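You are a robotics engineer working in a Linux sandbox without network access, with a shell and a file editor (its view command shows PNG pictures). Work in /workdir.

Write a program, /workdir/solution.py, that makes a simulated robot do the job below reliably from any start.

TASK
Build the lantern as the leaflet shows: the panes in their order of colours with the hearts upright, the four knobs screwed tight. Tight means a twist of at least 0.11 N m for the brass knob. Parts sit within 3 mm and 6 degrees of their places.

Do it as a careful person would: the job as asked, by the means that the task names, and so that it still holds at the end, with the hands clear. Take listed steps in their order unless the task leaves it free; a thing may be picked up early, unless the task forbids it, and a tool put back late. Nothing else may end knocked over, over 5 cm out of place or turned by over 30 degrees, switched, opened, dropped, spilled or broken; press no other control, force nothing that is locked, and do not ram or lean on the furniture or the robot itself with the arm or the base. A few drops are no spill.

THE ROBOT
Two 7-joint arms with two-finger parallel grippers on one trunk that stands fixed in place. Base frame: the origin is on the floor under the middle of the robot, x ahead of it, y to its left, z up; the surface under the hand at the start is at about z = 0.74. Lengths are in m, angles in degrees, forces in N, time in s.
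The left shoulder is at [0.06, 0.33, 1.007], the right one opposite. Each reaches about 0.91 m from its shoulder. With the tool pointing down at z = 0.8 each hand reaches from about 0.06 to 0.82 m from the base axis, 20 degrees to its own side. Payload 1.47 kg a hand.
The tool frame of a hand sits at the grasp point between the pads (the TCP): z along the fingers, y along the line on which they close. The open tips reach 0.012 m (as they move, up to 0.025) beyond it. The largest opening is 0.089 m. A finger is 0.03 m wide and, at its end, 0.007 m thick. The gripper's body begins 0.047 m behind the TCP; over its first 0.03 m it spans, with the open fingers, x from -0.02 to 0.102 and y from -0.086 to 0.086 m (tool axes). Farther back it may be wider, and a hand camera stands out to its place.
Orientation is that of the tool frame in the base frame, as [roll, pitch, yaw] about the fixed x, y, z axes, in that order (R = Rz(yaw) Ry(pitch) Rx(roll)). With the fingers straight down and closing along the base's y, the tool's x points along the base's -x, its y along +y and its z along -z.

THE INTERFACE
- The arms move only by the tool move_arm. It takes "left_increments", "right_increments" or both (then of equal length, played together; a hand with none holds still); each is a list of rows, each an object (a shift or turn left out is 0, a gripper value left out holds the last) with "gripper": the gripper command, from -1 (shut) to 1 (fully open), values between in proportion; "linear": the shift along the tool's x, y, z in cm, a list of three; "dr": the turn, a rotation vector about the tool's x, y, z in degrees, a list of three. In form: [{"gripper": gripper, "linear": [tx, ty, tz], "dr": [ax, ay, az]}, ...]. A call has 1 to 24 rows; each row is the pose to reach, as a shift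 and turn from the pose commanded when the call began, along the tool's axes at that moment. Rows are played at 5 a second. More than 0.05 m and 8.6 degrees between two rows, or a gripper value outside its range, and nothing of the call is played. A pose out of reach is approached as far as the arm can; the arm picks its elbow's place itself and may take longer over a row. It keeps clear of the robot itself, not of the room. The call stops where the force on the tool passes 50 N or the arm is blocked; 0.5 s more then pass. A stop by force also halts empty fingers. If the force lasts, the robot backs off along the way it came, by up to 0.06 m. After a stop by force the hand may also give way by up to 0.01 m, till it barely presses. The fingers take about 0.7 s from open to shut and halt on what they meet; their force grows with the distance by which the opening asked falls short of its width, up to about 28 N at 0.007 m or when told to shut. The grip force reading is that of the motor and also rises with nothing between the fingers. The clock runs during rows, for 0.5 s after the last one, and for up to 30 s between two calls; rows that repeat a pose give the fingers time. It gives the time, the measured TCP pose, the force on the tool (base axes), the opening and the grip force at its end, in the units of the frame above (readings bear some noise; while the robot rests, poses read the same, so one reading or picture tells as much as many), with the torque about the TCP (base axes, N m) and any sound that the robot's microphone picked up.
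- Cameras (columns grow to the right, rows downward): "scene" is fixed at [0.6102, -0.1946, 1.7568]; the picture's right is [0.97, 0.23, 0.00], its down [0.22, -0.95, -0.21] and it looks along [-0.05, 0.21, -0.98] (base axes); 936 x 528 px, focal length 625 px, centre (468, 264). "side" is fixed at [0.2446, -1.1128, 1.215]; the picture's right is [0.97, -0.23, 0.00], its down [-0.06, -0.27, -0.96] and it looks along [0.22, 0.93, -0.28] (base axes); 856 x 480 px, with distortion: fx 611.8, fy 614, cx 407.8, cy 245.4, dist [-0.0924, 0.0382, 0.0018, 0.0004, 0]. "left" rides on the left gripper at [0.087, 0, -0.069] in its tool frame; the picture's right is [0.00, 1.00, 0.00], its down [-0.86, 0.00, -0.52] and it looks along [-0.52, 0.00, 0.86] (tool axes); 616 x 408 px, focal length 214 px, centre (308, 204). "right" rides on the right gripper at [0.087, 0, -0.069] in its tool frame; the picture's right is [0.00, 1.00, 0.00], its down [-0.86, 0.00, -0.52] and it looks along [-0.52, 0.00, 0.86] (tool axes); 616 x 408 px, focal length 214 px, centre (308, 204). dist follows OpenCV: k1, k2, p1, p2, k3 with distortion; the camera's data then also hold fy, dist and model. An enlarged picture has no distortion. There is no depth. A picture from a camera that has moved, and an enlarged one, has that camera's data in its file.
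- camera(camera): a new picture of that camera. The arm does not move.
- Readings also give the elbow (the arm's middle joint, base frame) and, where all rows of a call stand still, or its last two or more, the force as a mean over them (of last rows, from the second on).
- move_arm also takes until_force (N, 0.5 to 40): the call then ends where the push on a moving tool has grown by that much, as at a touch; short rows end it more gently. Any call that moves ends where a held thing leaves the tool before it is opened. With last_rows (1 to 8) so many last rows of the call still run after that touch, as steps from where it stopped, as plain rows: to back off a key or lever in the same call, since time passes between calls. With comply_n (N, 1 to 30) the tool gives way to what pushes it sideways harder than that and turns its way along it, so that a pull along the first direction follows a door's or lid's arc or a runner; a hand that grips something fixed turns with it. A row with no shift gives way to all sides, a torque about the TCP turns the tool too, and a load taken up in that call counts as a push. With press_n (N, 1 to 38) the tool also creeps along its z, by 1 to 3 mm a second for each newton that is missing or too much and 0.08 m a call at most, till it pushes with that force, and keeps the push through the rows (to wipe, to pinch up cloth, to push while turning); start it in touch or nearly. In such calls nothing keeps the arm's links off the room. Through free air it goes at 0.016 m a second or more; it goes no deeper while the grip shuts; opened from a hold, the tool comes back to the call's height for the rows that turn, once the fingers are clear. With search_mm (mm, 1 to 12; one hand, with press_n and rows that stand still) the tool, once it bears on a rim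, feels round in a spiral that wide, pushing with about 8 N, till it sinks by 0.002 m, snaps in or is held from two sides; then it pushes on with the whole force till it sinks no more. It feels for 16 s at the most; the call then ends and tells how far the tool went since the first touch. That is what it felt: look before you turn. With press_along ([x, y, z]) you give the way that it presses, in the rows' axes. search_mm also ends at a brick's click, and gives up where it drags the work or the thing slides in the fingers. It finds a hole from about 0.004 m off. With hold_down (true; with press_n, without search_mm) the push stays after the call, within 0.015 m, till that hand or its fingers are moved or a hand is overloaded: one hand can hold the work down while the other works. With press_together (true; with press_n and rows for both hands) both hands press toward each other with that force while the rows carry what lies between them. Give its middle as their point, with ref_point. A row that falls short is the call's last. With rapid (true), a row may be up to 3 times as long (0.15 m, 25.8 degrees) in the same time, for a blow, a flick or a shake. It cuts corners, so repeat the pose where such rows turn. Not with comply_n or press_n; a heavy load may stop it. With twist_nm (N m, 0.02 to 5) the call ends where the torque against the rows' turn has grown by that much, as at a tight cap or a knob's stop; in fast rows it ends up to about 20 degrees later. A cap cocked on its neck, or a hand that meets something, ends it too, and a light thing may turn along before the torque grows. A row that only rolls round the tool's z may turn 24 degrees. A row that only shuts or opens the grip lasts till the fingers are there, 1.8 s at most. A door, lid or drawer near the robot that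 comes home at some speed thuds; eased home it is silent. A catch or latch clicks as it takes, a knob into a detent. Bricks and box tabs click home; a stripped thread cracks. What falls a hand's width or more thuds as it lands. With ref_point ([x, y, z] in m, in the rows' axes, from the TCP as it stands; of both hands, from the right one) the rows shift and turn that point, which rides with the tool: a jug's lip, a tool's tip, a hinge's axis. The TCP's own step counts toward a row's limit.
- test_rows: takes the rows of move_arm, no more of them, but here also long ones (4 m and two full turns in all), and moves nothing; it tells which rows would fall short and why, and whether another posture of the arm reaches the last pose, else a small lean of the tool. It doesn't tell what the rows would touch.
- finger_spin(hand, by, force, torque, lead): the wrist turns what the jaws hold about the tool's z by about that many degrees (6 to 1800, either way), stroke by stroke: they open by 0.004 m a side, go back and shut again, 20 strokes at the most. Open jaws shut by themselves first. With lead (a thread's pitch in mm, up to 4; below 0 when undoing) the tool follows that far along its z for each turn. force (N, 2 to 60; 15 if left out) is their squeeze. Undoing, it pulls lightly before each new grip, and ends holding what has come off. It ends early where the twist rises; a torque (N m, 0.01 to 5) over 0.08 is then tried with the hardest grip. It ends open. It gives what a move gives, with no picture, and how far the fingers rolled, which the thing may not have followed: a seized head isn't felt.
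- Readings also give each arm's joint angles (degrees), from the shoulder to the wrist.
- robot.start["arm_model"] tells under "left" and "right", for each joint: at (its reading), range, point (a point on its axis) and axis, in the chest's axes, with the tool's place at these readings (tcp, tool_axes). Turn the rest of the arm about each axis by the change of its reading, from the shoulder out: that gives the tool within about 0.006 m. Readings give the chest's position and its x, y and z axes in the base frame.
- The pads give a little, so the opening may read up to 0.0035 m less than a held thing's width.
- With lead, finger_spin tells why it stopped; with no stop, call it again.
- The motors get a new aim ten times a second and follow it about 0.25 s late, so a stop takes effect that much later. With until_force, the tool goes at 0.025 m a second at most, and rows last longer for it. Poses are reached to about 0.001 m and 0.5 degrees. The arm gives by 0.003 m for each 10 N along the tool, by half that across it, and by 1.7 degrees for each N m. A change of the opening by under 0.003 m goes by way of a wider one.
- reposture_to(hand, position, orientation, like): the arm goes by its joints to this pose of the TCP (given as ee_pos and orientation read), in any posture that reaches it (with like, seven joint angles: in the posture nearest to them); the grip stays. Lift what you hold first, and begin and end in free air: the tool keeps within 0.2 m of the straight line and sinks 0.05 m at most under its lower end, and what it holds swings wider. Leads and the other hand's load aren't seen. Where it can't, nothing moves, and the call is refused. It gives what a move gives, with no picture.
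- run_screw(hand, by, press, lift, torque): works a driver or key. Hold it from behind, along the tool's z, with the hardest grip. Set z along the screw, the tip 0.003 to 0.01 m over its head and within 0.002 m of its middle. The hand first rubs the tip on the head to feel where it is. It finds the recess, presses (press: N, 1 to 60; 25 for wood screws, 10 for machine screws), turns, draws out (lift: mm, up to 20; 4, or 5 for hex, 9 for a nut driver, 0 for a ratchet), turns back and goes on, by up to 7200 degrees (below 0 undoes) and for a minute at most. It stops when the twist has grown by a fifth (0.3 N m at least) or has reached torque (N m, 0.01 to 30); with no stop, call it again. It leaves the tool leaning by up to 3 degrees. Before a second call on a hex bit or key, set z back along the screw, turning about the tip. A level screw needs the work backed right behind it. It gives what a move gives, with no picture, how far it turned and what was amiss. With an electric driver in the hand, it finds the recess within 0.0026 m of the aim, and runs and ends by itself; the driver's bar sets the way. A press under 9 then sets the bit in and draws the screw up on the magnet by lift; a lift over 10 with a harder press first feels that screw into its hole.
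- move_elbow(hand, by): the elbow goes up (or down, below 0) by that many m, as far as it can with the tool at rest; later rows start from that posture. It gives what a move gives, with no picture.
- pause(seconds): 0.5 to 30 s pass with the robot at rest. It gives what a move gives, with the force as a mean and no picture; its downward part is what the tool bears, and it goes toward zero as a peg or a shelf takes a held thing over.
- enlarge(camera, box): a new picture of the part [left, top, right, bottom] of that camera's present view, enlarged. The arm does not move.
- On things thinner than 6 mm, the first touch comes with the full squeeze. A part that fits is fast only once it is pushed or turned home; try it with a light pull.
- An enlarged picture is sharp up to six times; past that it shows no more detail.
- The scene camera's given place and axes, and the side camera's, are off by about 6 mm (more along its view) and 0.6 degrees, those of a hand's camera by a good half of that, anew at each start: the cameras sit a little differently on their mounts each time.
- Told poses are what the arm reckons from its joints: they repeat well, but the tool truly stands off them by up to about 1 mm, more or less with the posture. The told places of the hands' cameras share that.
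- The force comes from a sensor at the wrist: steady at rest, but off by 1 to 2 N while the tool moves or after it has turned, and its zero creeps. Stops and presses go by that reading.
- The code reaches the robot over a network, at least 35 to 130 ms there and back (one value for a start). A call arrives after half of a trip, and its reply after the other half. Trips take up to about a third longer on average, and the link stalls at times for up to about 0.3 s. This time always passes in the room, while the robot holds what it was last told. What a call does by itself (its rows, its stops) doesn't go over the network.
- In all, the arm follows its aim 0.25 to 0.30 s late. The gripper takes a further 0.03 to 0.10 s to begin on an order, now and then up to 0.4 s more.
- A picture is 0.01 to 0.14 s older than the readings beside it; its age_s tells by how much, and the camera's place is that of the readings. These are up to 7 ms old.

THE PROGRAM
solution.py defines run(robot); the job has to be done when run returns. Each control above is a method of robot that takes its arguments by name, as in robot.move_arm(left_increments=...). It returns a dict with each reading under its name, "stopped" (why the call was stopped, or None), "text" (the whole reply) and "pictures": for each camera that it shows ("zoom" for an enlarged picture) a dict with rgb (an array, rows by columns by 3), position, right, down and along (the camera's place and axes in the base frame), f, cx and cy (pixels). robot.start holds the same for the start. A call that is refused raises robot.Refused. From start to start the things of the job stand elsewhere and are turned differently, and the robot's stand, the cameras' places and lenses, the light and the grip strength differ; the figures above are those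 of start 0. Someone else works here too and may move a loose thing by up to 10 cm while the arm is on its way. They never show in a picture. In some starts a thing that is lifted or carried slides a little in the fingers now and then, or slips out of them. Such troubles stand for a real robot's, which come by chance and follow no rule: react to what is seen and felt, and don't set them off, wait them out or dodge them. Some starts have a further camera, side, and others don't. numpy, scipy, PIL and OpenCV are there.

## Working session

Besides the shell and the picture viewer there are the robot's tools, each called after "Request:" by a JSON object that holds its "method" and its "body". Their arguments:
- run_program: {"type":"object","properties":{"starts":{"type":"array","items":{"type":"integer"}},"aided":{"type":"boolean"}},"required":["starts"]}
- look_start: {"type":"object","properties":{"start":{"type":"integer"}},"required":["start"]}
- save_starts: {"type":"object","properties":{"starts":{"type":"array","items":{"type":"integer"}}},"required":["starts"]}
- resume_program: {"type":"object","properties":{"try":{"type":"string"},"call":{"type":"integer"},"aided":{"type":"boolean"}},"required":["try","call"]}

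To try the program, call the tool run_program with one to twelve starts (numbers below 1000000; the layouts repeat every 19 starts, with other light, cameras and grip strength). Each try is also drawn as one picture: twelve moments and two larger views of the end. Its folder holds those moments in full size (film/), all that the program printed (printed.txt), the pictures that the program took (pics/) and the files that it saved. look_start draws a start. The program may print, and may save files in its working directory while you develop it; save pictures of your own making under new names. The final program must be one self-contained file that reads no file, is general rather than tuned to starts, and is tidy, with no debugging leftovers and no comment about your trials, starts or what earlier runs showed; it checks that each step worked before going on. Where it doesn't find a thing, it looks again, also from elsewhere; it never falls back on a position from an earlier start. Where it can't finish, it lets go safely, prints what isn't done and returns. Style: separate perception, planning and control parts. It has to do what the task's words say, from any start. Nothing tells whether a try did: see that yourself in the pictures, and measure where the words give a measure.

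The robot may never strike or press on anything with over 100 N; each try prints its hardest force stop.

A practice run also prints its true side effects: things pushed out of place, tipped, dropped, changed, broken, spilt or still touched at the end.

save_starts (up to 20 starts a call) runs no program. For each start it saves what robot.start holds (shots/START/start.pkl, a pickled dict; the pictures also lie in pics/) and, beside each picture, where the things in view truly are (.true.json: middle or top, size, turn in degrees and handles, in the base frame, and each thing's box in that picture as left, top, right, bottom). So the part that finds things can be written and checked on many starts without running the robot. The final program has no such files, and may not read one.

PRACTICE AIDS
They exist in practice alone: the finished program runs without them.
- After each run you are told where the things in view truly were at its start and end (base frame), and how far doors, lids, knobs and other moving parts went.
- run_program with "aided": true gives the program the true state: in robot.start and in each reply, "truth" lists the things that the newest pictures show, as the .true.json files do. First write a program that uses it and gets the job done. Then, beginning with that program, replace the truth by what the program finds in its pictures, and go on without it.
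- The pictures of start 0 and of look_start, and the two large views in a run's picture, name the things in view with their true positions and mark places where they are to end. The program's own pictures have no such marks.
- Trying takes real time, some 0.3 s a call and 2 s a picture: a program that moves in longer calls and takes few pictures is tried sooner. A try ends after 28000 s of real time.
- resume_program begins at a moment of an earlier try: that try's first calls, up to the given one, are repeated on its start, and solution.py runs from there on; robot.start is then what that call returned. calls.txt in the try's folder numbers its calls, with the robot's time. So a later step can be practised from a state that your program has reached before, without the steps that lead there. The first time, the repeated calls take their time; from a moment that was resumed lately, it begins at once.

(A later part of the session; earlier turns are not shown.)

```bash
cd /workdir; cat src/20_perception.py
```

```text
# ======================================================================================================================
# Perception: fitting the models' edges to pictures
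# ======================================================================================================================

DIRECTIONS = 8


def ramp(values, zero, one):
    return np.clip((values - zero) / (one - zero), 0, 1)


# How much a pixel looks like each material, from its log ratios red/green and green/blue (both zero for the table)
# and its brightness (about one for the table).
TINTS = {
    "wood": lambda rg, gb, lit: (np.maximum(ramp(rg, 0.1, 0.21), ramp(rg - gb, 0.04, 0.11) * ramp(rg, 0.02, 0.08))
                                 * ramp(rg - gb, 0.5, 0.3) * ramp(gb, 0.7, 0.5) * ramp(lit, 0.72, 0.52)),
    "brass": lambda rg, gb, lit: ramp(gb, 0.4, 0.7) * ramp(rg, 0.05, 0.16),
    "yellow": lambda rg, gb, lit: ramp(gb - rg, 0.2, 0.4) * ramp(rg, -0.08, -0.01) * ramp(rg, 0.36, 0.24),
    "red": lambda rg, gb, lit: ramp(rg - gb, 0.2, 0.4) * ramp(rg, 0.1, 0.25),
    "green": lambda rg, gb, lit: ramp(rg, -0.04, -0.15) * ramp(gb - 0.4 * rg, -0.06, 0.03),
    "blue": lambda rg, gb, lit: ramp(rg, -0.03, -0.12) * ramp(gb, -0.15, -0.3),
    "white": lambda rg, gb, lit: ramp(gb, 0.0, -0.04) * ramp(gb, -0.25, -0.17) * ramp(abs(rg), 0.15, 0.09) * ramp(lit, 0.4, 0.6),
    "table": lambda rg, gb, lit: ramp(abs(gb - 0.03), 0.15, 0.1) * ramp(abs(rg), 0.11, 0.07) * ramp(lit, 0.25, 0.4),
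}


def told_pose(picture):
    pose = rigid(picture["position"])
    axes = np.column_stack([picture["right"], picture["down"], picture["along"]])
    pose[:3, :3] = Rotation.from_matrix(axes).as_matrix()
    return pose


class View:
    """A picture with its camera's pose. white is the table's colour in it; screens are things that block the view."""

    def __init__(self, picture, pose, white=None, screens=(), cache=None):
        self.picture, self.pose, self.screens = picture, pose, list(screens)
        self.rgb = np.ascontiguousarray(picture["rgb"], np.uint8)
        self.size = np.array(self.rgb.shape[1::-1])
        self.focal, self.centre = picture["f"], np.array([picture["cx"], picture["cy"]]) - 0.5
        self.white = self.table_colour() if white is None else white
        self.cache = {} if cache is None else cache

    def remounted(self, change):
        """The same picture, with the camera moved by that pose in its own frame."""
        return View(self.picture, self.pose @ change, self.white, self.screens, self.cache)

    @property
    def eye(self):
        return self.pose[:3, 3]

    def project(self, points):
        local = (points - self.eye) @ self.pose[:3, :3]
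        return local[..., :2] / np.maximum(local[..., 2:], 0.01) * self.focal + self.centre

    def pixel_size(self, point):
        return max((point - self.eye) @ self.pose[:3, 2], 0.01) / self.focal

    def shows(self, pixels, border=3):
        return ((pixels >= border) & (pixels < self.size - 1 - border)).all(-1)

    def read(self, image, pixels):
        index = np.clip(np.rint(pixels).astype(np.int32), 0, self.size - 1)
        return image[index[..., 1], index[..., 0]]

    def table_colour(self):
        """The cast of the bright pixels on the table in front of the robot."""
        pixels = self.project(level_grid((0.56, 0.05), (0.12, 0.3), 5 * MM, TABLE_Z))
        colours = self.read(cv2.blur(self.rgb, (3, 3)), pixels[self.shows(pixels)]).astype(float) + 1
        if len(colours) < 50:
            return np.ones(3)
        colours = colours[colours.sum(1) > 0.7 * np.percentile(colours.sum(1), 80)]
        unclipped = colours[colours.max(1) < 250]
        colours = unclipped if len(unclipped) > 50 else colours
        return np.median(colours / colours[:, 1:2], axis=0)

    def cached(self, key, make):
        if key not in self.cache:
            self.cache[key] = make()
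        return self.cache[key]

    def tint(self, name):
        """How much each pixel looks like that material, from 0 to 255."""
        def make():
            colour = cv2.GaussianBlur(self.rgb / self.white.astype(np.float32), (0, 0), 1.0) + 8
            bright, strips = np.float32(np.percentile(colour[::4, ::4, 1], 90)), []
            for red, green, blue in map(cv2.split, np.array_split(colour, 16)):
                ratios = np.log(red / green), np.log(green / blue), green / bright
                strips.append(np.array([255 * rule(*ratios) for rule in TINTS.values()], np.uint8))
            return dict(zip(TINTS, np.concatenate(strips, axis=1)))
        return self.cached("tints", make)[name]

    def tint_at(self, name, pixels):
        return self.read(self.tint(name), pixels) / 255

    def toned(self, curve):
        image = cv2.LUT(self.rgb, curve(np.arange(256, dtype=np.float32)))
        return cv2.GaussianBlur(image, (0, 0), 0.8, image)

    @property
    def soft(self):
        return self.cached("soft", lambda: self.toned(lambda level: np.sqrt(level + 5)))

    @property
    def light(self):
        """The picture in linear light, where a blurred edge stays in its true place."""
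        return self.cached("light", lambda: self.toned(lambda level: (level / 16) ** 2.2))

    @property
    def edges(self):
        """Thinned edge strength (0 to 255), the edge normals' angle, and the least slope that counts as an edge."""
        def make():
            slope, angle = steepest(self.soft)
            floor = max(0.1, 2.5 * float(np.median(slope[::3, ::3])))
            strength = 255 * ramp(slope, 0.7 * floor, 2.5 * floor) * crests(slope, angle)
            return strength.astype(np.uint8), (np.degrees(angle) % 180 + 0.5).astype(np.uint8), floor
        return self.cached("edges", make)

    def edge_layers(self, slack):
        """For each direction, how strong an edge of that direction lies within about slack pixels."""
        if self.cache.get("slack") != slack:
            strength, angle, _ = self.edges
            layers = self.cached("layers", lambda: np.zeros((*angle.shape, DIRECTIONS), np.uint8))
            for index in range(DIRECTIONS):
                share = ramp(np.abs(wrap(np.arange(256) - index * 180 / DIRECTIONS, 180)), 24, 15)
                aligned = cv2.multiply(strength, cv2.LUT(angle, (255 * share).astype(np.uint8)), scale=1 / 255)
                layers[..., index] = spread(aligned, slack)
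            self.cache["slack"] = slack
        return self.cache["layers"]


def steepest(image):
    """The slope of a colour image and the angle in which it is steepest."""
    even = odd = 0
    for channel in range(3):
        across, down = (cv2.Sobel(image[..., channel], -1, *order, scale=1 / 8) for order in ((1, 0), (0, 1)))
        even += across ** 2 - down ** 2
        odd += 2 * across * down
    return np.sqrt(np.hypot(even, odd)), np.arctan2(odd, even) / 2


def crests(slope, angle):
    rows, columns = np.indices(slope.shape, dtype=np.float32, sparse=True)
    ahead, behind = (cv2.remap(slope, columns + way * np.cos(angle), rows + way * np.sin(angle), cv2.INTER_LINEAR)
                     for way in (1, -1))
    return (slope >= ahead) & (slope >= behind)


def spread(image, slack):
    wide = cv2.dilate(image, cv2.getStructuringElement(cv2.MORPH_ELLIPSE, (2 * slack + 1,) * 2))
    return cv2.GaussianBlur(wide, (0, 0), 0.5 * slack)


def level_grid(centre, half, step, z=0.0):
    xs, ys = (np.arange(-math.ceil(extent / step), math.ceil(extent / step) + 1) * step for extent in half)
    return np.stack(np.meshgrid(centre[0] + xs, centre[1] + ys, [z], indexing="ij"), -1).reshape(-1, 3)


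def behind_boxes(points, eye, boxes, margin):
    """Which points the boxes, grown by the margin, hide from the eye."""
    rays = eye - points
    rays[np.abs(rays) < 1e-9] = 1e-9
    hidden = np.zeros(len(points), bool)
    for low, high in boxes:
        first, second = (low - margin - points) / rays, (high + margin - points) / rays
        enter, leave = np.minimum(first, second).max(1), np.maximum(first, second).min(1)
        hidden |= (leave > np.maximum(enter, 0)) & (enter < 1)
    return hidden


def hidden_by(view, points, things):
    hidden = np.zeros(len(points), bool)
    for thing in things:
        into = inverse(thing.pose)
        hidden |= behind_boxes(apply(into, points), apply(into, view.eye), thing.shape.bulk, 0.4 * MM)
    return hidden


class Outline:
    """Points along those edges of a thing that a view shows, in the thing's frame, with their normals in the picture."""

    def __init__(self, view, thing, others=(), spacing=4.0):
        shape, eye = thing.shape, apply(inverse(thing.pose), view.eye)
        project = lambda points: view.project(apply(thing.pose, points))
        pieces = [(np.array(shape.edges).reshape(-1, 2, 3), True, math.inf)]
        hulls = []
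        for points, tinted in shape.rounds:
            pixels = project(points).astype(np.float32)
            order = cv2.convexHull(pixels, returnPoints=False)[:, 0]
            distance = np.linalg.norm(points.mean(0) - eye)
            pieces.append((np.stack([points[order], points[np.roll(order, -1)]], 1), tinted, distance))
            hulls.append((pixels[order], distance))
        ends = np.vstack([piece[0] for piece in pieces])
        tinted, distance = (np.concatenate([np.full(len(piece[0]), piece[k]) for piece in pieces]) for k in (1, 2))

        drawn = project(ends[:, 1]) - project(ends[:, 0])
        lengths = np.linalg.norm(drawn, axis=1) / spacing
        counts = np.clip(np.rint(lengths), 1, 80).astype(int)
        edge = np.repeat(np.arange(len(ends)), counts)
        share = (np.arange(len(edge)) - (np.cumsum(counts) - counts)[edge] + 0.5) / counts[edge]
        points = ends[edge, 0] + share[:, None] * (ends[edge, 1] - ends[edge, 0])
        weights, pixels = np.minimum(lengths / counts, 1.5)[edge], project(points)

        seen = ~behind_boxes(points, eye, shape.blocks, -0.05 * MM)
        for hull, hull_distance in hulls:
            sides, offsets = np.roll(hull, -1, 0) - hull, pixels[:, None] - hull
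            inside = (sides[:, 0] * offsets[..., 1] - sides[:, 1] * offsets[..., 0] > 0).all(1)
            seen &= ~(inside & (distance[edge] > hull_distance))
        whole = weights[seen].sum()
        seen &= view.shows(pixels)
        blockers = [other for other in [*others, *view.screens] if other is not thing]
        seen[seen] = ~hidden_by(view, apply(thing.pose, points[seen]), blockers)

        self.points, self.pixels, self.weights, self.tinted = points[seen], pixels[seen], weights[seen], tinted[edge][seen]
        self.normals = unit(drawn[edge][seen])[:, ::-1] * (1, -1)
        self.share_seen = self.weights.sum() / max(whole, 1e-9)


def trace(view, outline, tint, reach):
    """Look across each outline point for an edge: its offset in pixels and how far it is to be trusted (0 to 1)."""
    if not len(outline.points):
        return np.zeros(0), np.zeros(0)
    steps = np.arange(-math.ceil(reach) - 3, math.ceil(reach) + 3.1, 0.5)
    lines = outline.pixels[:, None] + outline.normals[:, None] * steps[:, None]
    along = outline.normals[:, None, ::-1] * (1, -1)

    def sample(image):
        return sum(cv2.remap(image, (lines + shift * along).astype(np.float32), None, cv2.INTER_CUBIC,
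                             borderMode=cv2.BORDER_REPLICATE) / 3 for shift in (-1.5, 0, 1.5))

    slope, rise = (np.linalg.norm(np.roll(colour, -1, 1) - np.roll(colour, 1, 1), axis=2)
                   for colour in (sample(view.soft), sample(view.light)))
    before, after, own = np.roll(rise, 1, 1), np.roll(rise, -1, 1), sample(view.tint(tint)) / 255
    inner, outer = np.roll(own, 5, 1), np.roll(own, -5, 1)
    gate = ramp(np.maximum(inner, outer), -0.2, 0.6) * (0.7 + 0.3 * np.minimum(np.abs(inner - outer), 1))
    gate[~outline.tinted] = 0.8
    floor = view.edges[2]
    trust = (rise >= before) * (rise > after) * ramp(slope, 0.6 * floor, 1.8 * floor) * gate
    trust *= (0.6 + 0.4 * slope / (slope + 0.7)) * (np.abs(steps) <= reach)
    best = (np.arange(len(lines)), (trust * np.exp(-(steps / reach) ** 2)).argmax(1))
    bend = np.minimum(before[best] - 2 * rise[best] + after[best], -1e-6)
    return steps[best[1]] + np.clip(0.25 * (before[best] - after[best]) / bend, -0.3, 0.3), trust[best]


def adjust(stage, spreads, others=(), reach=3 * MM):
    """Find the values for which the things lie on the edges in their views.

    stage(values) gives the views and the things; spreads are the values' likely sizes, zero for a fixed one.
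    """
    spreads = np.asarray(spreads, float)
    free = np.flatnonzero(spreads)
    basis, state = np.diag(spreads)[free], np.zeros(len(free))
    for shrink in (1, 0.7, 0.45, 0.3, 0.15, 0):
        views, things = stage(state @ basis)
        marks = []
        for (v, view), (t, thing) in itertools.product(enumerate(views), enumerate(things)):
            pixel = view.pixel_size(thing.middle)
            width = min(max(shrink * reach / pixel, 0.5 * MM / pixel, 2.0), 40)
            outline = Outline(view, thing, [*things, *others])
            offsets, trust = trace(view, outline, thing.shape.tint, width)
            noise = 3 * math.hypot(0.3, 0.1 * MM / pixel)
            marks.append((v, t, outline, offsets, trust ** 2 * outline.weights / noise ** 2, np.full(len(trust), width / 3)))

        def misses(at):
            views, things = stage(at @ basis)
            return np.concatenate([
                ((views[v].project(apply(things[t].pose, line.points)) - line.pixels) * line.normals).sum(1) - offsets
                for v, t, line, offsets, _, _ in marks])

        miss = misses(state)
        slopes = np.column_stack([(misses(state + 0.01 * axis) - miss) / 0.01 for axis in np.eye(len(free))])
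        weights, scale = (np.concatenate([mark[k] for mark in marks]) for k in (4, 5))
        change = np.zeros(len(free))
        for softness in (3, 2, 1, 1, 1):
            weighted = slopes.T * weights / (1 + ((miss + slopes @ change) / (softness * scale)) ** 2) ** 2
            change = -np.linalg.solve(weighted @ slopes + np.eye(len(free)), weighted @ miss + state)
        state = state + change
    return state @ basis


def support(view, thing, others=()):
    """How well the view bears the thing out, by its edges and its colour: 0 to 1."""
    outline = Outline(view, thing, others)
    core = apply(thing.pose, thing.shape.core)
    blockers = [other for other in [*others, *view.screens] if other is not thing]
    core = view.project(core[~hidden_by(view, core, blockers)])
    core = core[view.shows(core)]
    if outline.weights.sum() < 4:
        return 0.0
    _, trust = trace(view, outline, thing.shape.tint, max(1.5, 0.5 * MM / view.pixel_size(thing.middle)))
    colour = view.tint_at(thing.shape.tint, core).mean() if len(core) else 0.5
    edges = np.average(ramp(trust, 0.1, 0.55), weights=outline.weights)
    return float(edges * ramp(colour, 0.05, 0.5) * ramp(outline.share_seen, 0.05, 0.3))


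def fit(views, things, spreads, others=(), frame=None, reach=3 * MM):
    """Move the things as one onto their edges. The spreads are shifts and turns along the frame's axes."""
    frame = upright(*things[0].pose[:3, 3]) if frame is None else frame
    back = inverse(frame)

    def stage(values):
        motion = frame @ rigid(values[:3], values[3:]) @ back
        return views, [thing.carried(motion) for thing in things]

    fitted = stage(adjust(stage, spreads, others, reach))[1]
    for thing in fitted:
        thing.support = max(support(view, thing, [*fitted, *others]) for view in views)
    return fitted


def resting(shape, height=0.5 * MM, tilt=0.0):
    """Spreads for a thing that stands or lies on something level."""
    return 10 * MM, 10 * MM, height, tilt, tilt, 10 if shape.symmetry else 0


def standing(shape, yaws=None):
    """The poses over the origin in which the thing stands upright where it is kept."""
    if yaws is None:
        radius = np.linalg.norm(shape.corners[0, :2])
        yaws = np.arange(0, shape.symmetry or 1, 15 if radius < 0.02 else 5)
    return [upright(0, 0, TABLE_Z + shape.foot, yaw) for yaw in yaws]


def search(view, shape, stances, places, step, others=(), keep=4, spreads=None):
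    """Try each stance at each place, a grid of that step. Returns the best few things, fitted, the best first."""
    core, hits = shape.core[::max(1, len(shape.core) // 12)], []
    middle = np.mean([apply(stance, core).mean(0) for stance in stances], axis=0)
    places = places[view.shows(view.project(places + middle))]
    places = places[~hidden_by(view, places + middle, others)]
    if not len(places):
        return []
    pixel = view.pixel_size(places.mean(0) + middle)
    slack = int(np.clip(round(0.8 * step / pixel), 1, 16))
    layers, gate = view.edge_layers(slack), spread(view.tint(shape.tint), slack + 2)
    cells = np.unique(np.floor(places / (0.12 * pixel * view.focal)), axis=0, return_inverse=True)[1].ravel()
    spacing = max(4.0, np.linalg.norm(np.ptp(shape.corners, axis=0)) / pixel / 25)
    for stance in stances:
        colour = view.tint_at(shape.tint, view.project(places[:, None] + apply(stance, core))).mean(1)
        for cell in np.unique(cells[colour > 0.3]):
            chosen = (cells == cell) & (colour > 0.3)
            outline = Outline(view, Thing(shape, moved(stance, places[chosen].mean(0))), others, spacing)
            if outline.share_seen < 0.2:
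                continue
            pixels = view.project(places[chosen][:, None] + apply(stance, outline.points))
            index = np.clip(np.rint(pixels).astype(np.int32), 0, view.size - 1)
            angles = np.arctan2(outline.normals[:, 1], outline.normals[:, 0])
            found = layers[index[..., 1], index[..., 0], np.rint(angles * DIRECTIONS / math.pi).astype(int) % DIRECTIONS]
            found = found * np.where(outline.tinted, 0.3 + 0.7 / 255 * gate[index[..., 1], index[..., 0]], 1)
            scores = found @ outline.weights / outline.weights.sum() * ramp(colour[chosen], 0, 0.7)
            hits += [(scores[k], moved(stance, places[chosen][k])) for k in np.argsort(-scores)[:4 * keep]]

    picked = []
    for _, pose in sorted(hits, key=lambda hit: -hit[0])[:1500]:
        if len(picked) < keep and not any(alike(shape, pose, other, 2.5 * step) for other in picked):
            picked.append(pose)
    spreads = resting(shape) if spreads is None else spreads
    things = [fit([view], [Thing(shape, pose)], spreads, others, reach=1.3 * step)[0] for pose in picked]
    return sorted(things, key=lambda thing: -thing.support)


def alike(shape, first, second, distance):
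    if apart(first, second) > distance:
        return False
    change = first[:3, :3].T @ second[:3, :3]
    return change[2, 2] > 0.9 and (not shape.symmetry or abs(wrap(bearing(change[:, 0]), shape.symmetry)) < 25)


def distinct(things, least_support, gap):
    """The well supported things that keep that gap from better ones."""
    kept = []
    for thing in things:
        if thing.support >= least_support and all(np.linalg.norm(thing.middle - k.middle) > gap for k in kept):
            kept.append(thing)
    return kept
```

```bash
cd /workdir; cat src/25_finding.py src/27_cameras.py; cat dev/log.py dev/stress.py dev/common.py
```

```text
# ======================================================================================================================
# Perception: finding the things
# ======================================================================================================================

WORK_AREA = (0.64, 0.08), (0.30, 0.54)
TABLE_DEPTH = 0.42
LIKELY, SURE = 0.45, 0.62
UNBOUND = (10 * MM, 10 * MM, 10 * MM, 10, 10, 10)


def table_outline(view):
    """The corners of the table top, from the front strip of what has its colour.

    Walls of that colour lie behind it, and the robot's grey foot is darker.
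    """
    step = 4 * MM
    places = level_grid(*WORK_AREA, step, TABLE_Z)
    pixels = view.project(places)
    bare = (view.tint_at("table", pixels) > 0.5) & view.shows(pixels)
    bare = bare.reshape(len(np.unique(places[:, 0])), -1).astype(np.uint8)
    count, labels = cv2.connectedComponents(cv2.morphologyEx(bare, cv2.MORPH_OPEN, np.ones((4, 4), np.uint8)))
    labels = labels.ravel()
    sizes = np.bincount(labels, labels > 0, count)
    levels = np.bincount(labels, view.read(view.rgb, pixels)[:, 1], count) / np.maximum(sizes, 1)
    chosen = ((sizes * step ** 2 > 0.004) & (levels > 0.6 * levels[sizes.argmax()]))[labels]
    if not chosen.any():
        raise Trouble("the table was not found")
    points = places[chosen, :2]
    hull = hull_of(points)
    sides = np.roll(hull, -1, 0) - hull
    along = -unit(sides[sides[:, 1].argmin()])
    back = np.array([along[1], -along[0]])
    front = (points @ back).min()
    right, left = np.percentile(points[points @ back < front + 0.15] @ along, (0, 100))
    corners = ((front, right), (front + TABLE_DEPTH, right), (front + TABLE_DEPTH, left), (front, left))
    return np.array([depth * back + width * along for depth, width in corners])


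def footprint(thing):
    return hull_of(thing.corners[:, :2])


def table_places(outline, step, taken=()):
    places = level_grid(*WORK_AREA, step)
    places = places[depth_inside(outline, places) > -10 * MM]
    for thing in taken:
        places = places[depth_inside(footprint(thing), places) < 0]
    return places


def places_near(pose, radius, step):
    return level_grid(pose[:2, 3], (radius, radius), step)


def turned_like(thing, pose):
    """The thing in that one of its like-looking turns which is nearest to the pose's."""
    off = bearing((thing.pose[:3, :3].T @ pose[:3, :3])[:, 0])
    turn = off - wrap(off, thing.shape.symmetry) if thing.shape.symmetry else off
    return Thing(thing.shape, thing.pose @ upright(0, 0, 0, turn), thing.support)


def best_of(things, least_support):
    best = max(things, key=lambda thing: thing.support, default=None)
    return best if best is not None and best.support >= least_support else None


def find_base_roughly(view, places, step, depth_doubt):
    """The base as a camera sees it whose own place is still in doubt, and so at a free height."""
    spreads = resting(BASE, depth_doubt, 0.5)
    found = search(view, BASE, standing(BASE), places, step, keep=3, spreads=spreads)
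    sight = lambda thing: unit(thing.middle - view.eye)
    tries = [Thing(BASE, moved(thing.pose, share * depth_doubt * sight(thing))) for thing in found[:2]
             for share in (-1.5, -0.7, 0, 0.7, 1.5)]
    return best_of([fit([view], [thing], spreads)[0] for thing in tries], LIKELY)


def calibrate(views, sightings, mount_spreads, base, base_spread):
    """The change of a camera's mount, and the base on the table, that agree with the base as sighted in each view."""
    spreads = np.array([*mount_spreads, base_spread, base_spread, 1000 * base_spread])
    base = upright(*base.pose[:2, 3], TABLE_Z, yaw_of(base.pose))
    targets = [view.project(turned_like(thing, base).corners) for view, thing in zip(views, sightings)]

    def stage(values):
        thing = Thing(BASE, moved(base, (*values[6:8], 0), (0, 0, values[8])))
        return [view.remounted(rigid(values[:3], values[3:6])) for view in views], [thing]

    def misses(scaled):
        shifted, (thing,) = stage(scaled * spreads)
        return np.concatenate([scaled, *((view.project(thing.corners) - target).ravel()
                                         for view, target in zip(shifted, targets))])

    values = least_squares(misses, np.zeros(len(spreads))).x * spreads
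    values = values + adjust(lambda more: stage(values + more), spreads, reach=1.5 * MM)
    shifted, (thing,) = stage(values)
    thing.support = min(support(view, thing) for view in shifted)
    return rigid(values[:3], values[3:6]), thing


def find_leaflet(view, outline):
    slope = rigid(turn=(0, -LEAFLET_SLOPE, 0))
    stances = [stance @ slope for stance in standing(LEAFLET, np.arange(-30, 31, 2))]
    return best_of(search(view, LEAFLET, stances, table_places(outline, 6 * MM), 6 * MM, keep=3,
                          spreads=resting(LEAFLET, 3 * MM, 1.0)), 0.3)


def find_standing(view, shape, places, step, others, count):
    """The likely places of the things of one shape that stand as they are kept, the likeliest first."""
    stances = standing(shape, np.arange(0, 90, 15) if shape is POST else None)
    found = search(view, shape, stances, places, step, others, 2 + 3 * count, resting(shape, 1.5 * MM))
    if shape is POST:
        found = sorted((with_grooves([view], post, others) for post in distinct(found, 0.3, 8 * MM)),
                       key=lambda post: -post.support)
    return distinct(found, LIKELY, 20 * MM)


def with_grooves(views, post, others, spreads=resting(POST)):
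    """The post, turned by quarter turns till its grooves are where the views show them."""
    def merit(thing):
        return sum(support(view, thing, others) + support(view, Thing(NOTCHES, thing.pose), others) for view in views)

    turns = [Thing(POST, post.pose @ upright(0, 0, 0, turn)) for turn in (0, 90, 180, 270)]
    return max((fit(views, [thing], spreads, others, reach=1.5 * MM)[0] for thing in turns), key=merit)


def find_tumbled(view, shape, places, step, floor, others, keep):
    """Likely poses of a thing that may stand, lean or lie at about the floor's height, the likeliest first."""
    plain, stances = PLAIN.get(shape, shape), []
    tilts, yaws = ((0, 15, 35, 55, 75, 90), range(0, 360, 8)) if shape.symmetry else ((0, 25, 90, 135), range(0, 360, 20))
    for tilt, yaw in itertools.product(tilts, yaws):
        if tilt or yaw <= plain.symmetry:
            tipped = Thing(plain, upright(0, 0, 0, yaw) @ rigid(turn=(tilt, 0, 0)))
            stances.append(moved(tipped.pose, (*-tipped.middle[:2], floor - tipped.corners[:, 2].min())))
    found = search(view, plain, stances, places, step, others, keep, UNBOUND)
    return [Thing(shape, thing.pose, thing.support) for thing in found]


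def pin_down(views, thing, others):
    """The thing in whatever pose the views agree on near its believed place; None if they show none."""
    shape, options = thing.shape, []
    places, floor = level_grid(thing.middle, (28 * MM, 28 * MM), 4 * MM), max(thing.corners[:, 2].min(), TABLE_Z + 6 * MM)
    for start in [thing, *(hit for view in views for hit in find_tumbled(view, shape, places, 4 * MM, floor, others, 8))]:
        option = Thing(PLAIN.get(shape, shape), start.pose)
        for reach in (8 * MM, 4 * MM, 2 * MM):
            option = fit(views, [option], UNBOUND, others, upright(*option.middle), reach)[0]
        if option.corners[:, 2].min() > TABLE_Z - 12 * MM:
            options.append(Thing(shape, option.pose, np.mean([support(view, option, others) for view in views])))
    best = best_of(options, 0.55)
    if best and shape.symmetry and not top_end_up(views, best):
        best = best.flipped()
    return with_grooves(views, best, others, np.array(UNBOUND) / 10) if best and shape is POST else best


def top_end_up(views, thing):
    """Whether the thing's z axis points to its top end. A pane's top is where the lobes of its heart are."""
    facing = lambda view: abs(unit(view.eye - thing.middle) @ thing.pose[:3, 1])
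    view = max(views, key=facing)
    if thing.shape not in PANES.values() or facing(view) < 0.3:
        return thing.pose[2, 2] > 0

    def colours(points):
        both = np.array([(way * x, 0, z) for x, z in points for way in (1, -1)]) * MM
        return unit(view.read(view.soft, view.project(apply(thing.pose, both))))

    lobes, heart = [(15, 60), (17, 57), (11, 63), (14, 62)], colours([(4, 46), (4, 54)]).mean(0)
    unlike = [np.linalg.norm(colours(points) - heart) for points in (lobes, [(x, 99 - z) for x, z in lobes])]
    return unlike[0] < unlike[1]


def rack_under(panes):
    middle = np.mean([pane.pose[:2, 3] for pane in panes], axis=0)
    return Thing(RACK, upright(*middle, TABLE_Z, yaw_of(panes[0].pose)))


def refind(view, thing, others, radius):
    """The thing, standing as it is believed to, within the radius of its believed place; None if it isn't there."""
    shape = thing.shape
    step = max(2 * MM, 4 * view.pixel_size(thing.middle), radius / 30)
    yaws = np.arange(0, 90, 15) if shape is POST else None
    stances = [upright(0, 0, thing.pose[2, 3], yaw_of(stance) + yaw_of(thing.pose)) for stance in standing(shape, yaws)]
    spreads = resting(shape, MM, 1.0)
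    found = search(view, shape, stances, places_near(thing.pose, radius, step), step, others, 4, spreads)
    found = found[:2] + fit([view], [thing], spreads, others, reach=4 * MM)
    if shape is POST:
        found = [with_grooves([view], post, others, spreads) for post in found]
    best = best_of(found, SURE)
    return best and turned_like(best, thing.pose)


def fit_lantern(view, lantern, others):
    """The lantern's parts, moved as one to where the view shows them; None if it doesn't show them near there."""
    for reach in (4 * MM, 10 * MM, 20 * MM):
        fitted = fit([view], lantern, resting(BASE, 0.7 * MM, 0.1), others, reach=reach)
        fitted = fit([view], fitted, resting(BASE, 0.3 * MM), others, reach=1.5 * MM)
        lengths = np.array([Outline(view, thing, [*fitted, *others]).weights.sum() for thing in fitted])
        if lengths @ [thing.support for thing in fitted] > SURE * (lengths.sum() + 10):
            return fitted
    return None


def find_lantern(view, lantern, places):
    """The lantern's parts, wherever on the table they now stand."""
    fitted = fit_lantern(view, lantern, [])
    if not fitted:
        top = [thing for thing in lantern if thing.shape in (BASE, ROOF)][-1]
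        stances = [at_height(stance, top.pose[2, 3]) for stance in standing(top.shape)]
        for option in search(view, top.shape, stances, places, 5 * MM, keep=6):
            motion = turned_like(option, top.pose).pose @ inverse(top.pose)
            fitted = fitted or fit_lantern(view, [thing.carried(motion) for thing in lantern], [])
    return on_table(fitted) if fitted else lantern


def on_table(lantern):
    """The lantern's parts without the view's error in height and tilt."""
    base = lantern[0].pose
    return [thing.carried(upright(*base[:2, 3], TABLE_Z, yaw_of(base)) @ inverse(base)) for thing in lantern]


def fit_in_hand(view, gripped, tool, others):
    """Where a held thing truly is that was gripped in that pose. Between flat pads it may slide down and pivot."""
    shape, pads = gripped.shape, tool @ rigid((0, 0, 15 * MM))
    shifts, play = ((-3, 0, 3), 1.3 * MM) if shape in PANES.values() else ((0,), 0.7 * MM)

    def tried(drop, shift, pivot=0):
        spreads = (play, 0.7 * MM, 2 * MM, 2.0 if shape is ROOF else 0.2, 3.0 if pivot else 0.5, 0.4 * bool(shape.symmetry))
        start = pads @ rigid((shift * MM, 0, 0), (0, pivot, 0)) @ inverse(pads) @ raised(gripped.pose, -drop * MM)
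        held = fit([view], [Thing(shape, start)], spreads, others, pads, 3.5 * MM)[0]
        change = inverse(gripped.pose) @ held.pose
        doubt = 0.04 * ramp(np.abs(change[:3, 3]), 2 * MM, 6 * MM).sum() + 0.15 * ramp(tilt_of(change), 1, 5)
        return held_support(view, held, others) - doubt, held

    drops = range(-4, 33, 4) if shape.corners[-1, 2] > 50 * MM else range(-3, 16, 3)
    rated = [tried(drop, shift) for drop in drops for shift in shifts]
    if max(merit for merit, _ in rated) < 0.42:
        rated += [tried(drop, 0, pivot) for drop in drops[1::2] for pivot in (-30, -20, -12, -5, 5, 12, 20, 30)]
    return max(rated, key=lambda option: option[0])[1]


def edge_support(view, thing, outline, part):
    """How well the view bears out a part of the thing's outline: 0 to 1."""
    trust = trace(view, outline, thing.shape.tint, max(1.5, 0.5 * MM / view.pixel_size(thing.middle)))[1]
    return float(ramp(trust[part], 0.1, 0.7) @ outline.weights[part] / (outline.weights[part].sum() + 2))


def held_support(view, thing, others):
    """The support of a held thing by its edges. Those that lie level in the picture show a slide, and count half."""
    outline = Outline(view, thing, others, spacing=2.0)
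    level = np.abs(outline.normals[:, 1]) > 0.7
    return (edge_support(view, thing, outline, level) + edge_support(view, thing, outline, ~level)) / 2


def sits_in_place(view, part, others, felt):
    """Whether the view shows the part at its pose. If it wasn't felt to bear there, its top has to show clearly too."""
    seen = fit([view], [part], resting(part.shape, 2 * MM, 1.0), others)[0]
    off, outline = seen.middle - part.middle, Outline(view, seen, others, spacing=2.0)
    top = outline.points[:, 2] > (0.99 * part.shape.corners[-1, 2] if part.shape.blocks else 0)
    return (seen.support > SURE and abs(off[2]) < 2.3 * MM and np.linalg.norm(off[:2]) < 3 * MM
            and (felt or edge_support(view, seen, outline, top) > SURE))


def post_turn(view, post, others):
    """By how much a post is turned on its rod."""
    top, spreads = raised(post.pose, POST_HEIGHT), (0.6 * MM, 0.6 * MM, 0, 0.4, 0.4, 5)
    options = [fit([view], [Thing(POST, post.pose @ upright(0, 0, 0, turn))], spreads, others, top, 2 * MM)[0]
               for turn in (0, 8, -8, 18, -18, 30, -30)]
    return wrap(yaw_of((best_of(options, options[0].support + 0.08) or options[0]).pose) - yaw_of(post.pose))


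def find_grooves(view, lantern, pane_pose, others):
    """The upper ends of the bottoms of the two grooves for a pane at that pose, the one nearer the camera first."""
    ends = []
    for post in sorted((thing for thing in lantern if thing.shape is POST), key=lambda p: apart(p.pose, pane_pose))[:2]:
        top = raised(post.pose, POST_HEIGHT)
        rest = [thing for thing in [*lantern, *others] if thing is not post]
        seen = fit([view], [post], (0.6 * MM, 0.6 * MM, 0, 0.4, 0.4, 3), rest, top, 1.5 * MM)[0]
        bottoms = apply(seen.pose, [(6 * MM, 0, POST_HEIGHT), (0, 6 * MM, POST_HEIGHT)])
        ends.append(min(bottoms, key=lambda point: np.linalg.norm(point - pane_pose[:3, 3])))
    return sorted(ends, key=lambda point: np.linalg.norm(point - view.eye))
# ======================================================================================================================
# Perception: the cameras
# ======================================================================================================================

class SceneCamera:
    """The fixed camera over the table. mount is what has been learnt about the error of its told pose."""

    MOUNT_SPREADS = (6 * MM, 6 * MM, 15 * MM, 0.6, 0.6, 0.6)

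    def __init__(self, link):
        self.link, self.mount = link, np.eye(4)

    def view(self, times=3):
        """The work area, enlarged tile by tile."""
        whole = self.link.call("camera", camera="scene")["pictures"]["scene"]
        coarse = View(whole, told_pose(whole) @ self.mount)
        tile = coarse.size // times
        rgb = cv2.resize(whole["rgb"], None, fx=times, fy=times, interpolation=cv2.INTER_CUBIC)
        pixels = coarse.project(level_grid(*WORK_AREA, 20 * MM, TABLE_Z))
        for corner in np.unique(pixels[coarse.shows(pixels)] // tile, axis=0).astype(int) * tile:
            part = self.link.call("enlarge", camera="scene", box=[*corner.tolist(), *(corner + tile).tolist()])
            part = part["pictures"]["zoom"]
            scale = times * whole["f"] / part["f"]
            shift = [times * whole[key] - 0.5 - scale * (part[key] - 0.5) for key in ("cx", "cy")]
            cv2.warpAffine(part["rgb"], np.column_stack([scale * np.eye(2), shift]), rgb.shape[1::-1], rgb,
                           cv2.INTER_NEAREST, cv2.BORDER_TRANSPARENT)
        (left, top), (right, bottom) = (times * np.clip([pixels.min(0) - 30, pixels.max(0) + 30], 0, coarse.size)).astype(int)
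        return View({"rgb": rgb[top:bottom, left:right].copy(), "f": times * whole["f"], "cx": times * whole["cx"] - left,
                     "cy": times * whole["cy"] - top}, coarse.pose)


class HandCamera:
    """The camera on a hand. Its place is reckoned from the tool's reading, so that seen and commanded places agree."""

    MOUNT_SPREADS = (4 * MM, 4 * MM, 6 * MM, 0.4, 0.4, 0.4)

    def __init__(self, link, hand):
        self.link, self.hand = link, hand
        self.mount, self.white = np.eye(4), None
        self.whole = link.call("camera", camera=hand.side)["pictures"][hand.side]
        self.seat = inverse(hand.pose) @ told_pose(self.whole)

    def foreseen(self, tool, opening):
        """A view, good for its geometry alone, as it would be from that tool pose."""
        return View(self.whole, tool @ self.seat @ self.mount, np.ones(3), [Thing(gripper_shape(opening), tool)])

    def view(self, things=(), margin=0.0):
        """A new picture, enlarged to just show the things with that margin; the whole one if none are given."""
        if things:
            box = self.box_around(np.vstack([thing.corners for thing in things]), margin)
            picture = self.link.call("enlarge", camera=self.hand.side, box=box)["pictures"]["zoom"]
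        else:
            picture = self.link.call("camera", camera=self.hand.side)["pictures"][self.hand.side]
        pose, tool = told_pose(picture), self.hand.pose
        pose[:3, 3] = (tool @ self.seat)[:3, 3]
        return View(picture, pose @ self.mount, self.white, [Thing(gripper_shape(self.hand.opening + PAD_GIVE), tool)])

    def box_around(self, points, margin):
        view = self.foreseen(self.hand.pose, 0.0)
        spread_out = points[:, None] + [(*corner, 0) for corner in rectangle(margin, margin)]
        pixels = np.clip(view.project(spread_out).reshape(-1, 2), 0, view.size)
        size = view.size * np.clip((np.ptp(pixels, axis=0) / view.size).max(), 1 / 5, 1)
        corner = np.clip((pixels.min(0) + pixels.max(0) - size) / 2, 0, view.size - size)
        return np.rint([*corner, *(corner + size)]).astype(int).tolist()
import pickle, time, traceback, os
np.set_printoptions(precision=1,suppress=True,linewidth=200)
_LOG=open('log.txt','w'); _G={'n':0,'calls':0,'views':{}}
def L(*a):
    w=_G.get('w'); print('%4.0f #%d'%(w.link.readings['time'] if w else 0,_G['calls']),*a,file=_LOG,flush=True)
def P6(p): return '[%.1f %.1f %.1f|%.1f %.1f %.1f]'%(*(p[:3,3]*1000),*lean_of(p)[:2],yaw_of(p))
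def D6(p): return '[%.2f %.2f %.2f|%.2f %.2f %.2f]'%(*(p[:3,3]*1000),*turn_of(p))
def TH(t): return 'None' if t is None else '%s %s %.2f'%(t.shape.name,P6(t.pose),t.support)
def hook(owner,name,after=None,before=None):
    f=owner[name] if isinstance(owner,dict) else getattr(owner,name)
    def g(*a,**k):
        if before: before(*a,**k)
        r=f(*a,**k)
        if after: after(r,*a,**k)
        return r
    owner.__setitem__(name,g) if isinstance(owner,dict) else setattr(owner,name,g)
def _call(r,link,control,**k):
    _G['calls']+=1
    if r.get('truth') and r.get('pictures'): _G['truth']=r['truth']
    t=r.get('text','')
    for word in('thud','crack','click'):
        if word in t: L('SOUND',word)
    if r.get('stopped') and 'as much as was asked' not in r['stopped']: L('STOP',r['stopped'][:150])
def _view(v,cam,*a,**k):
    n=_G['n']=_G['n']+1; name='v%03d'%n; v.cache['name']=name
    cv2.imwrite(name+'.png',v.rgb[...,::-1]); w=_G['w']; h=getattr(cam,'hand',None)
    _G['views'][name]=dict(picture={k:v.picture[k] for k in('f','cx','cy')},pose=v.pose,white=v.white,tool=h and h.pose,opening=h and h.opening,side=h and h.side,truth=_G.get('truth'),
        things=[(t.shape.name,t.pose) for t in w.bench.things()],nl=len(w.bench.lantern),table=w.bench.table,load=w.load and (w.load.shape.name,w.load.in_tool))
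    pickle.dump(_G['views'],open('views.pkl','wb'))
def _state(job,*a,**k):
    w,b=job.worker,job.bench; pk=lambda t:t and (t.shape.name,t.pose)
    pickle.dump(dict(side=w.side,aims={s:h.aim for s,h in w.hands.items()},cams={s:(c.mount,c.white,c.seat) for s,c in w.cameras.items()},scene=w.scene.mount,table=b.table,leaflet=pk(b.leaflet),base=pk(b.base),
        holders=[pk(t) for t in b.holders],loose=[pk(t) for t in b.loose],built={k:pk(t) for k,t in b.built.items()},helper=w.helper,job=dict(tight=set(job.tight))),open('state%d.pkl'%_G['calls'],'wb'))
    L('=====',*[getattr(x,'name',getattr(x,'__name__','')) for x in a])
VN=lambda v:v.cache.get('name')
hook(Worker,'__init__',lambda r,w,*a:_G.update(w=w))
hook(Link,'call',_call); hook(HandCamera,'view',_view); hook(SceneCamera,'view',_view); hook(Job,'persist',None,_state)
_ti=Trouble.__init__
Trouble.__init__=lambda s,*a:(_ti(s,*a),L('TROUBLE',*a))[0]
_g=globals()
hook(_g,'calibrate',lambda r,*a:L('calib',D6(r[0]),TH(r[1])))
hook(_g,'refind',lambda r,v,t,*a:L('refind',VN(v),TH(r),'' if r is None else (r.pose-t.pose)[:3,3]*1000))
hook(_g,'fit_lantern',lambda r,v,l,*a:L('lantern',VN(v),r and D6(inverse(l[0].pose)@r[0].pose),r and ' '.join('%.2f'%t.support for t in r)))
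hook(_g,'fit_in_hand',lambda r,v,g,tool,*a:L('inhand',VN(v),'d',(inverse(tool)@(r.pose-g.pose))[:3,3]*1000,turn_of(inverse(tool)@r.pose@inverse(g.pose)@tool),'%.2f'%r.support))
hook(_g,'find_grooves',lambda r,v,l,p,*a:L('grooves',*[apply(inverse(p),x)*1000 for x in r]))
hook(_g,'plan_base_slide',lambda r,b:L('slide',P6(r.goal),[t.shape.name for t in r.in_the_way]))
def _roll(r,h,a,**k):
    if 'twist_nm' in k: L('roll',bool(r),'%.0f -> j7 %.0f j3 %.0f'%(a,h.roll,h.elbow_swing),h.pose[:3,3]*1000,'F',h.force)
hook(Hand,'roll_by',_roll)
hook(Hand,'spin_till',lambda r,h,t,p:L('spin',r,t,h.link.readings.get('rolled'),h.pose[:3,3]*1000,'j7 %.0f'%h.roll))
hook(_g,'plan_drag',lambda r,b,t:L('plan_drag',TH(t),r and (r.side,P6(r.pick),(r.place-r.pick)[:3,3]*1000)))
hook(Job,'take_stock',lambda r,j,*a:L('stock','; '.join('%s %.0f %.0f %.2f'%(t.shape.name[:5],*(t.pose[:2,3]*1000),t.support) for t in j.bench.loose)))
hook(Hand,'feel_toward',lambda r,h,p,f,s:L('  feel',r,'off',(h.pose-p)[:3,3]*1000,'F',h.force,'w %.1f'%(h.opening*1000)))
hook(Hand,'settle_at',lambda r,h,p,pt=(0,0,0),*a:L('  settle',(apply(h.pose,pt)-apply(p,pt))*1000))
hook(Worker,'take',lambda r,w,t,*a:L('took',r.side,TH(t),'cost %.1f w %.1f j3 %.0f'%(r.cost,w.hand.opening*1000,w.hand.elbow_swing)))
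hook(_g,'screw_tight',lambda r,w,*a:L('tight, helper',w.hands[w.helper].force))
hook(_g,'thread_catches',lambda r,h:L('catches',r,'F',h.force))
def _sits(r,v,part,others,felt):
    s=fit([v],[part],resting(part.shape,2*MM,1.0),others)[0]; L('sits',r,VN(v),(s.middle-part.middle)*1000,'%.2f'%s.support)
hook(_g,'sits_in_place',_sits)
def _true_turn(p): return [wrap(t['yaw']-b['yaw'],90) for t in _G.get('truth') or [] if t['name']=='grooved post' and np.hypot(*(t['centre'][:2]-p.pose[:2,3]))<.01 for b in _G['truth'] if b['name']=='lantern base']
hook(_g,'post_turn',lambda r,v,p,o:L('post_turn',VN(v),'%.1f'%r,_true_turn(p)))
hook(_g,'pin_down',lambda r,vs,t,o:L('pin_down',*map(VN,vs),TH(t),'->',TH(r),r and 'tilt %.0f'%tilt_of(r.pose)))
hook(Job,'seek',lambda r,j,s,v:L('seek',r,VN(v),*[TH(t) for t in j.bench.loose if t.shape is s]))
hook(Worker,'steady',lambda r,w,s,p:L('steady',s,P6(p),(w.hands[s].pose-p)[:3,3]*1000,'F',w.hands[s].force))
hook(Worker,'set_down',lambda r,w,p:L('set_down',P6(p)))
hook(_g,'push_square',lambda r,w,p:L('pushed',TH(p)))
_build=Job.build
def _b(job):
    try: _build(job)
    except Trouble: raise
    except Exception: L(traceback.format_exc()); print(traceback.format_exc()[-600:]); raise
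Job.build=_b
# Practice only: the fingers are opened on purpose in mid carry, to exercise the recovery.
def _stress_build(job):
    w=job.worker; rng=np.random.default_rng(int(abs(w.link.readings['left_ee_pos'][0])*1e4+abs(w.cameras['left'].whole['f'])*100)+_SEED)
    job.prepare()
    pick=lambda kind,n:list(rng.choice([s.name for s in job.steps if kind in s.name],n,replace=False))
    doomed=set(pick('post',1)+pick('pane',1)+pick('knob',2)+['tea light']*(rng.uniform()<.5)+['roof frame']*(rng.uniform()<.4)); D={}
    L('doomed',doomed)
    hook(Job,'put_in',None,lambda j,slot,t:slot.name in doomed and (doomed.remove(slot.name),D.update(n=int(rng.integers(1,36)))))
    call=Link.call
    def dropping(link,control,**k):
        rows=k.get(f'{w.side}_increments')
        if rows and 'n' in D and w.load:
            if D['n']<len(rows):
                n=D.pop('n'); rows=[dict(r) for r in (rows+[rows[-1]]*3)[:n+3]]; rows[n]['gripper']=2*(w.load.grasp.width+14*MM)/WIDEST-1
                r=call(link,control,**{f'{w.side}_increments':rows}); L('DROPPED',w.load.shape.name,P6(w.hand.pose))
                r['stopped']='the held thing left the tool'; return r
            D['n']-=len(rows)
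        elif not w.load: D.pop('n',0)
        return call(link,control,**k)
    Link.call=dropping
    failed=set()
    for slot in job.steps:
        if slot.name in job.bench.built or slot.shape in failed: continue
        if slot.shape in PANES.values() and sum(t.shape is POST and apart(t.pose,job.bench.place_of(slot))<.06 for t in job.bench.lantern)<2: continue
        try: job.persist(job.install,slot,tries=5)
        except Exception as e:
            L('FAILED',slot.name,traceback.format_exc() if not isinstance(e,Trouble) else ''); print('FAILED',slot.name,repr(e)); failed.add(slot.shape)
            try: w.free_hand()
            except Trouble: w.let_go()
    job.tight=set(job.bench.built)
Job.build=_stress_build
_print=print
print=lambda *a,**k:None if str(a[0]).startswith(('Trouble','Trying')) else _print(*a,**k)
_SEED=0
import sys,glob,pickle,time
sys.path.insert(0,'/workdir')
from mont import mont
for _f in sorted(glob.glob('/workdir/src/*.py')): exec(compile(open(_f).read(),_f,'exec'))
np.set_printoptions(precision=2,suppress=True,linewidth=200)
SH={'lantern base':BASE,'grooved post':POST,'roof frame':ROOF,'brass knob':KNOB,'battery tea light':LIGHT,**{c+' pane':s for c,s in PANES.items()}}
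def truth_things(tr): return [Thing(SH[t['name']],upright(*t['centre'][:2],t['foot_top_z'][0],t['yaw'])) for t in tr if t['name'] in SH]
def loadrun(d):
    o=pickle.load(open(d+'/out.pkl','rb'))
    for k,v in o.items():
        if k not in('truth','start'): v['rgb']=cv2.imread(f'{d}/{k}.png')[...,::-1].copy()
    return o
def V_(P,white=None,change=np.eye(4)): return View(P,told_pose(P)@change,white,[Thing(gripper_shape(P["opening"]),P["tool"])] if "tool" in P else [])
def mosaic(o):
    P=dict(o['scene']); P['rgb']=np.vstack([np.hstack([o[f't{i}{j}']['rgb'] for i in range(3)]) for j in range(3)]); P['f']*=3; P['cx']*=3; P['cy']*=3; return P
def draw(view,things,others=(),im=None):
    im=view.rgb.copy() if im is None else im
    for t in things:
        for u in Outline(view,t,[*things,*others]).pixels: cv2.circle(im,tuple(int(a) for a in np.round(u*16)),10,(0,255,255),-1,cv2.LINE_AA,4)
    return im
def err(t,T):
    c=[u for u in T if u.shape is t.shape]
    if not c: return None
    u=min(c,key=lambda u:apart(u.pose,t.pose)); return np.r_[(t.pose-u.pose)[:3,3]*1000,wrap(yaw_of(t.pose)-yaw_of(u.pose),t.shape.symmetry or 1e-9)].round(1)
import json
def truth_bench(s):
    T={}
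    for f in glob.glob(f'shots/{s}/pics/*.true.json'):
        d=json.load(open(f)); d=d if isinstance(d,list) else d['things']
        for t in d: T[(t['name'],tuple(t['centre']))]=t
    A=truth_things(T.values()); b=Bench(); b.base=[t for t in A if t.shape is BASE][0]; b.base=turned_like(b.base,np.eye(4)); b.loose=[t for t in A if t.shape is not BASE]
    PP=[t for t in A if t.shape is POST]; r=[t for t in A if t.shape is ROOF][0]
    b.holders=[Thing(STAND,upright(*np.mean([x.pose[:2,3] for x in PP],0),.74,yaw_of(PP[0].pose))),rack_under([t for t in A if 'pane' in t.shape.name]),Thing(REST,at_height(r.pose,.74))]
    return b
ALL={s.name:s for s in [BASE,POST,ROOF,KNOB,LIGHT,LEAFLET,STAND,RACK,REST,*PANES.values()]}
_VC={}
def lv(run,name):
    """view, things, record"""
    d=sorted(glob.glob(f'/workdir/runs/{run}*'))[0]
    if d not in _VC: _VC[d]=pickle.load(open(d+'/views.pkl','rb'))
    if isinstance(name,int): name='v%03d'%name
    r=_VC[d][name]; f=glob.glob(f'{d}/{name}.*')[0]
    P=dict(r['picture'],rgb=cv2.imread(f)[...,::-1].copy())
    v=View(P,r['pose'],r['white'],[Thing(gripper_shape(r['opening']+PAD_GIVE),r['tool'])] if r['side'] else [])
    v.cache['name']=name
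    return v,[Thing(ALL[n],p) for n,p in r['things']],r
def lantern_of(T,r):
    i=[t.shape for t in T].index(BASE); return T[i:i+r['nl']]
def show(ims,cols=2,scale=1,out='v/a.png'):
    fs=[]
    for i,im in enumerate(ims):
        f=f'/tmp/s{i}.png'; cv2.imwrite(f,im[...,::-1]); fs.append(f)
    mont(fs,out,cols,scale)
def crop(v,T,t,k=3,m=12):
    px=v.project(t.corners); lo=np.clip(px.min(0)-m,0,None).astype(int); hi=np.minimum(px.max(0)+m,v.size).astype(int)
    im=cv2.resize(v.rgb,None,fx=k,fy=k,interpolation=cv2.INTER_CUBIC); im=(255*(im/255.)**.6).astype(np.uint8)
    for u in Outline(v,t,T,6).pixels: cv2.circle(im,tuple(int(a) for a in np.round(((u+.5)*k-.5)*16)),14,(0,255,255),-1,cv2.LINE_AA,4)
    return im[lo[1]*k:hi[1]*k,lo[0]*k:hi[0]*k]
```

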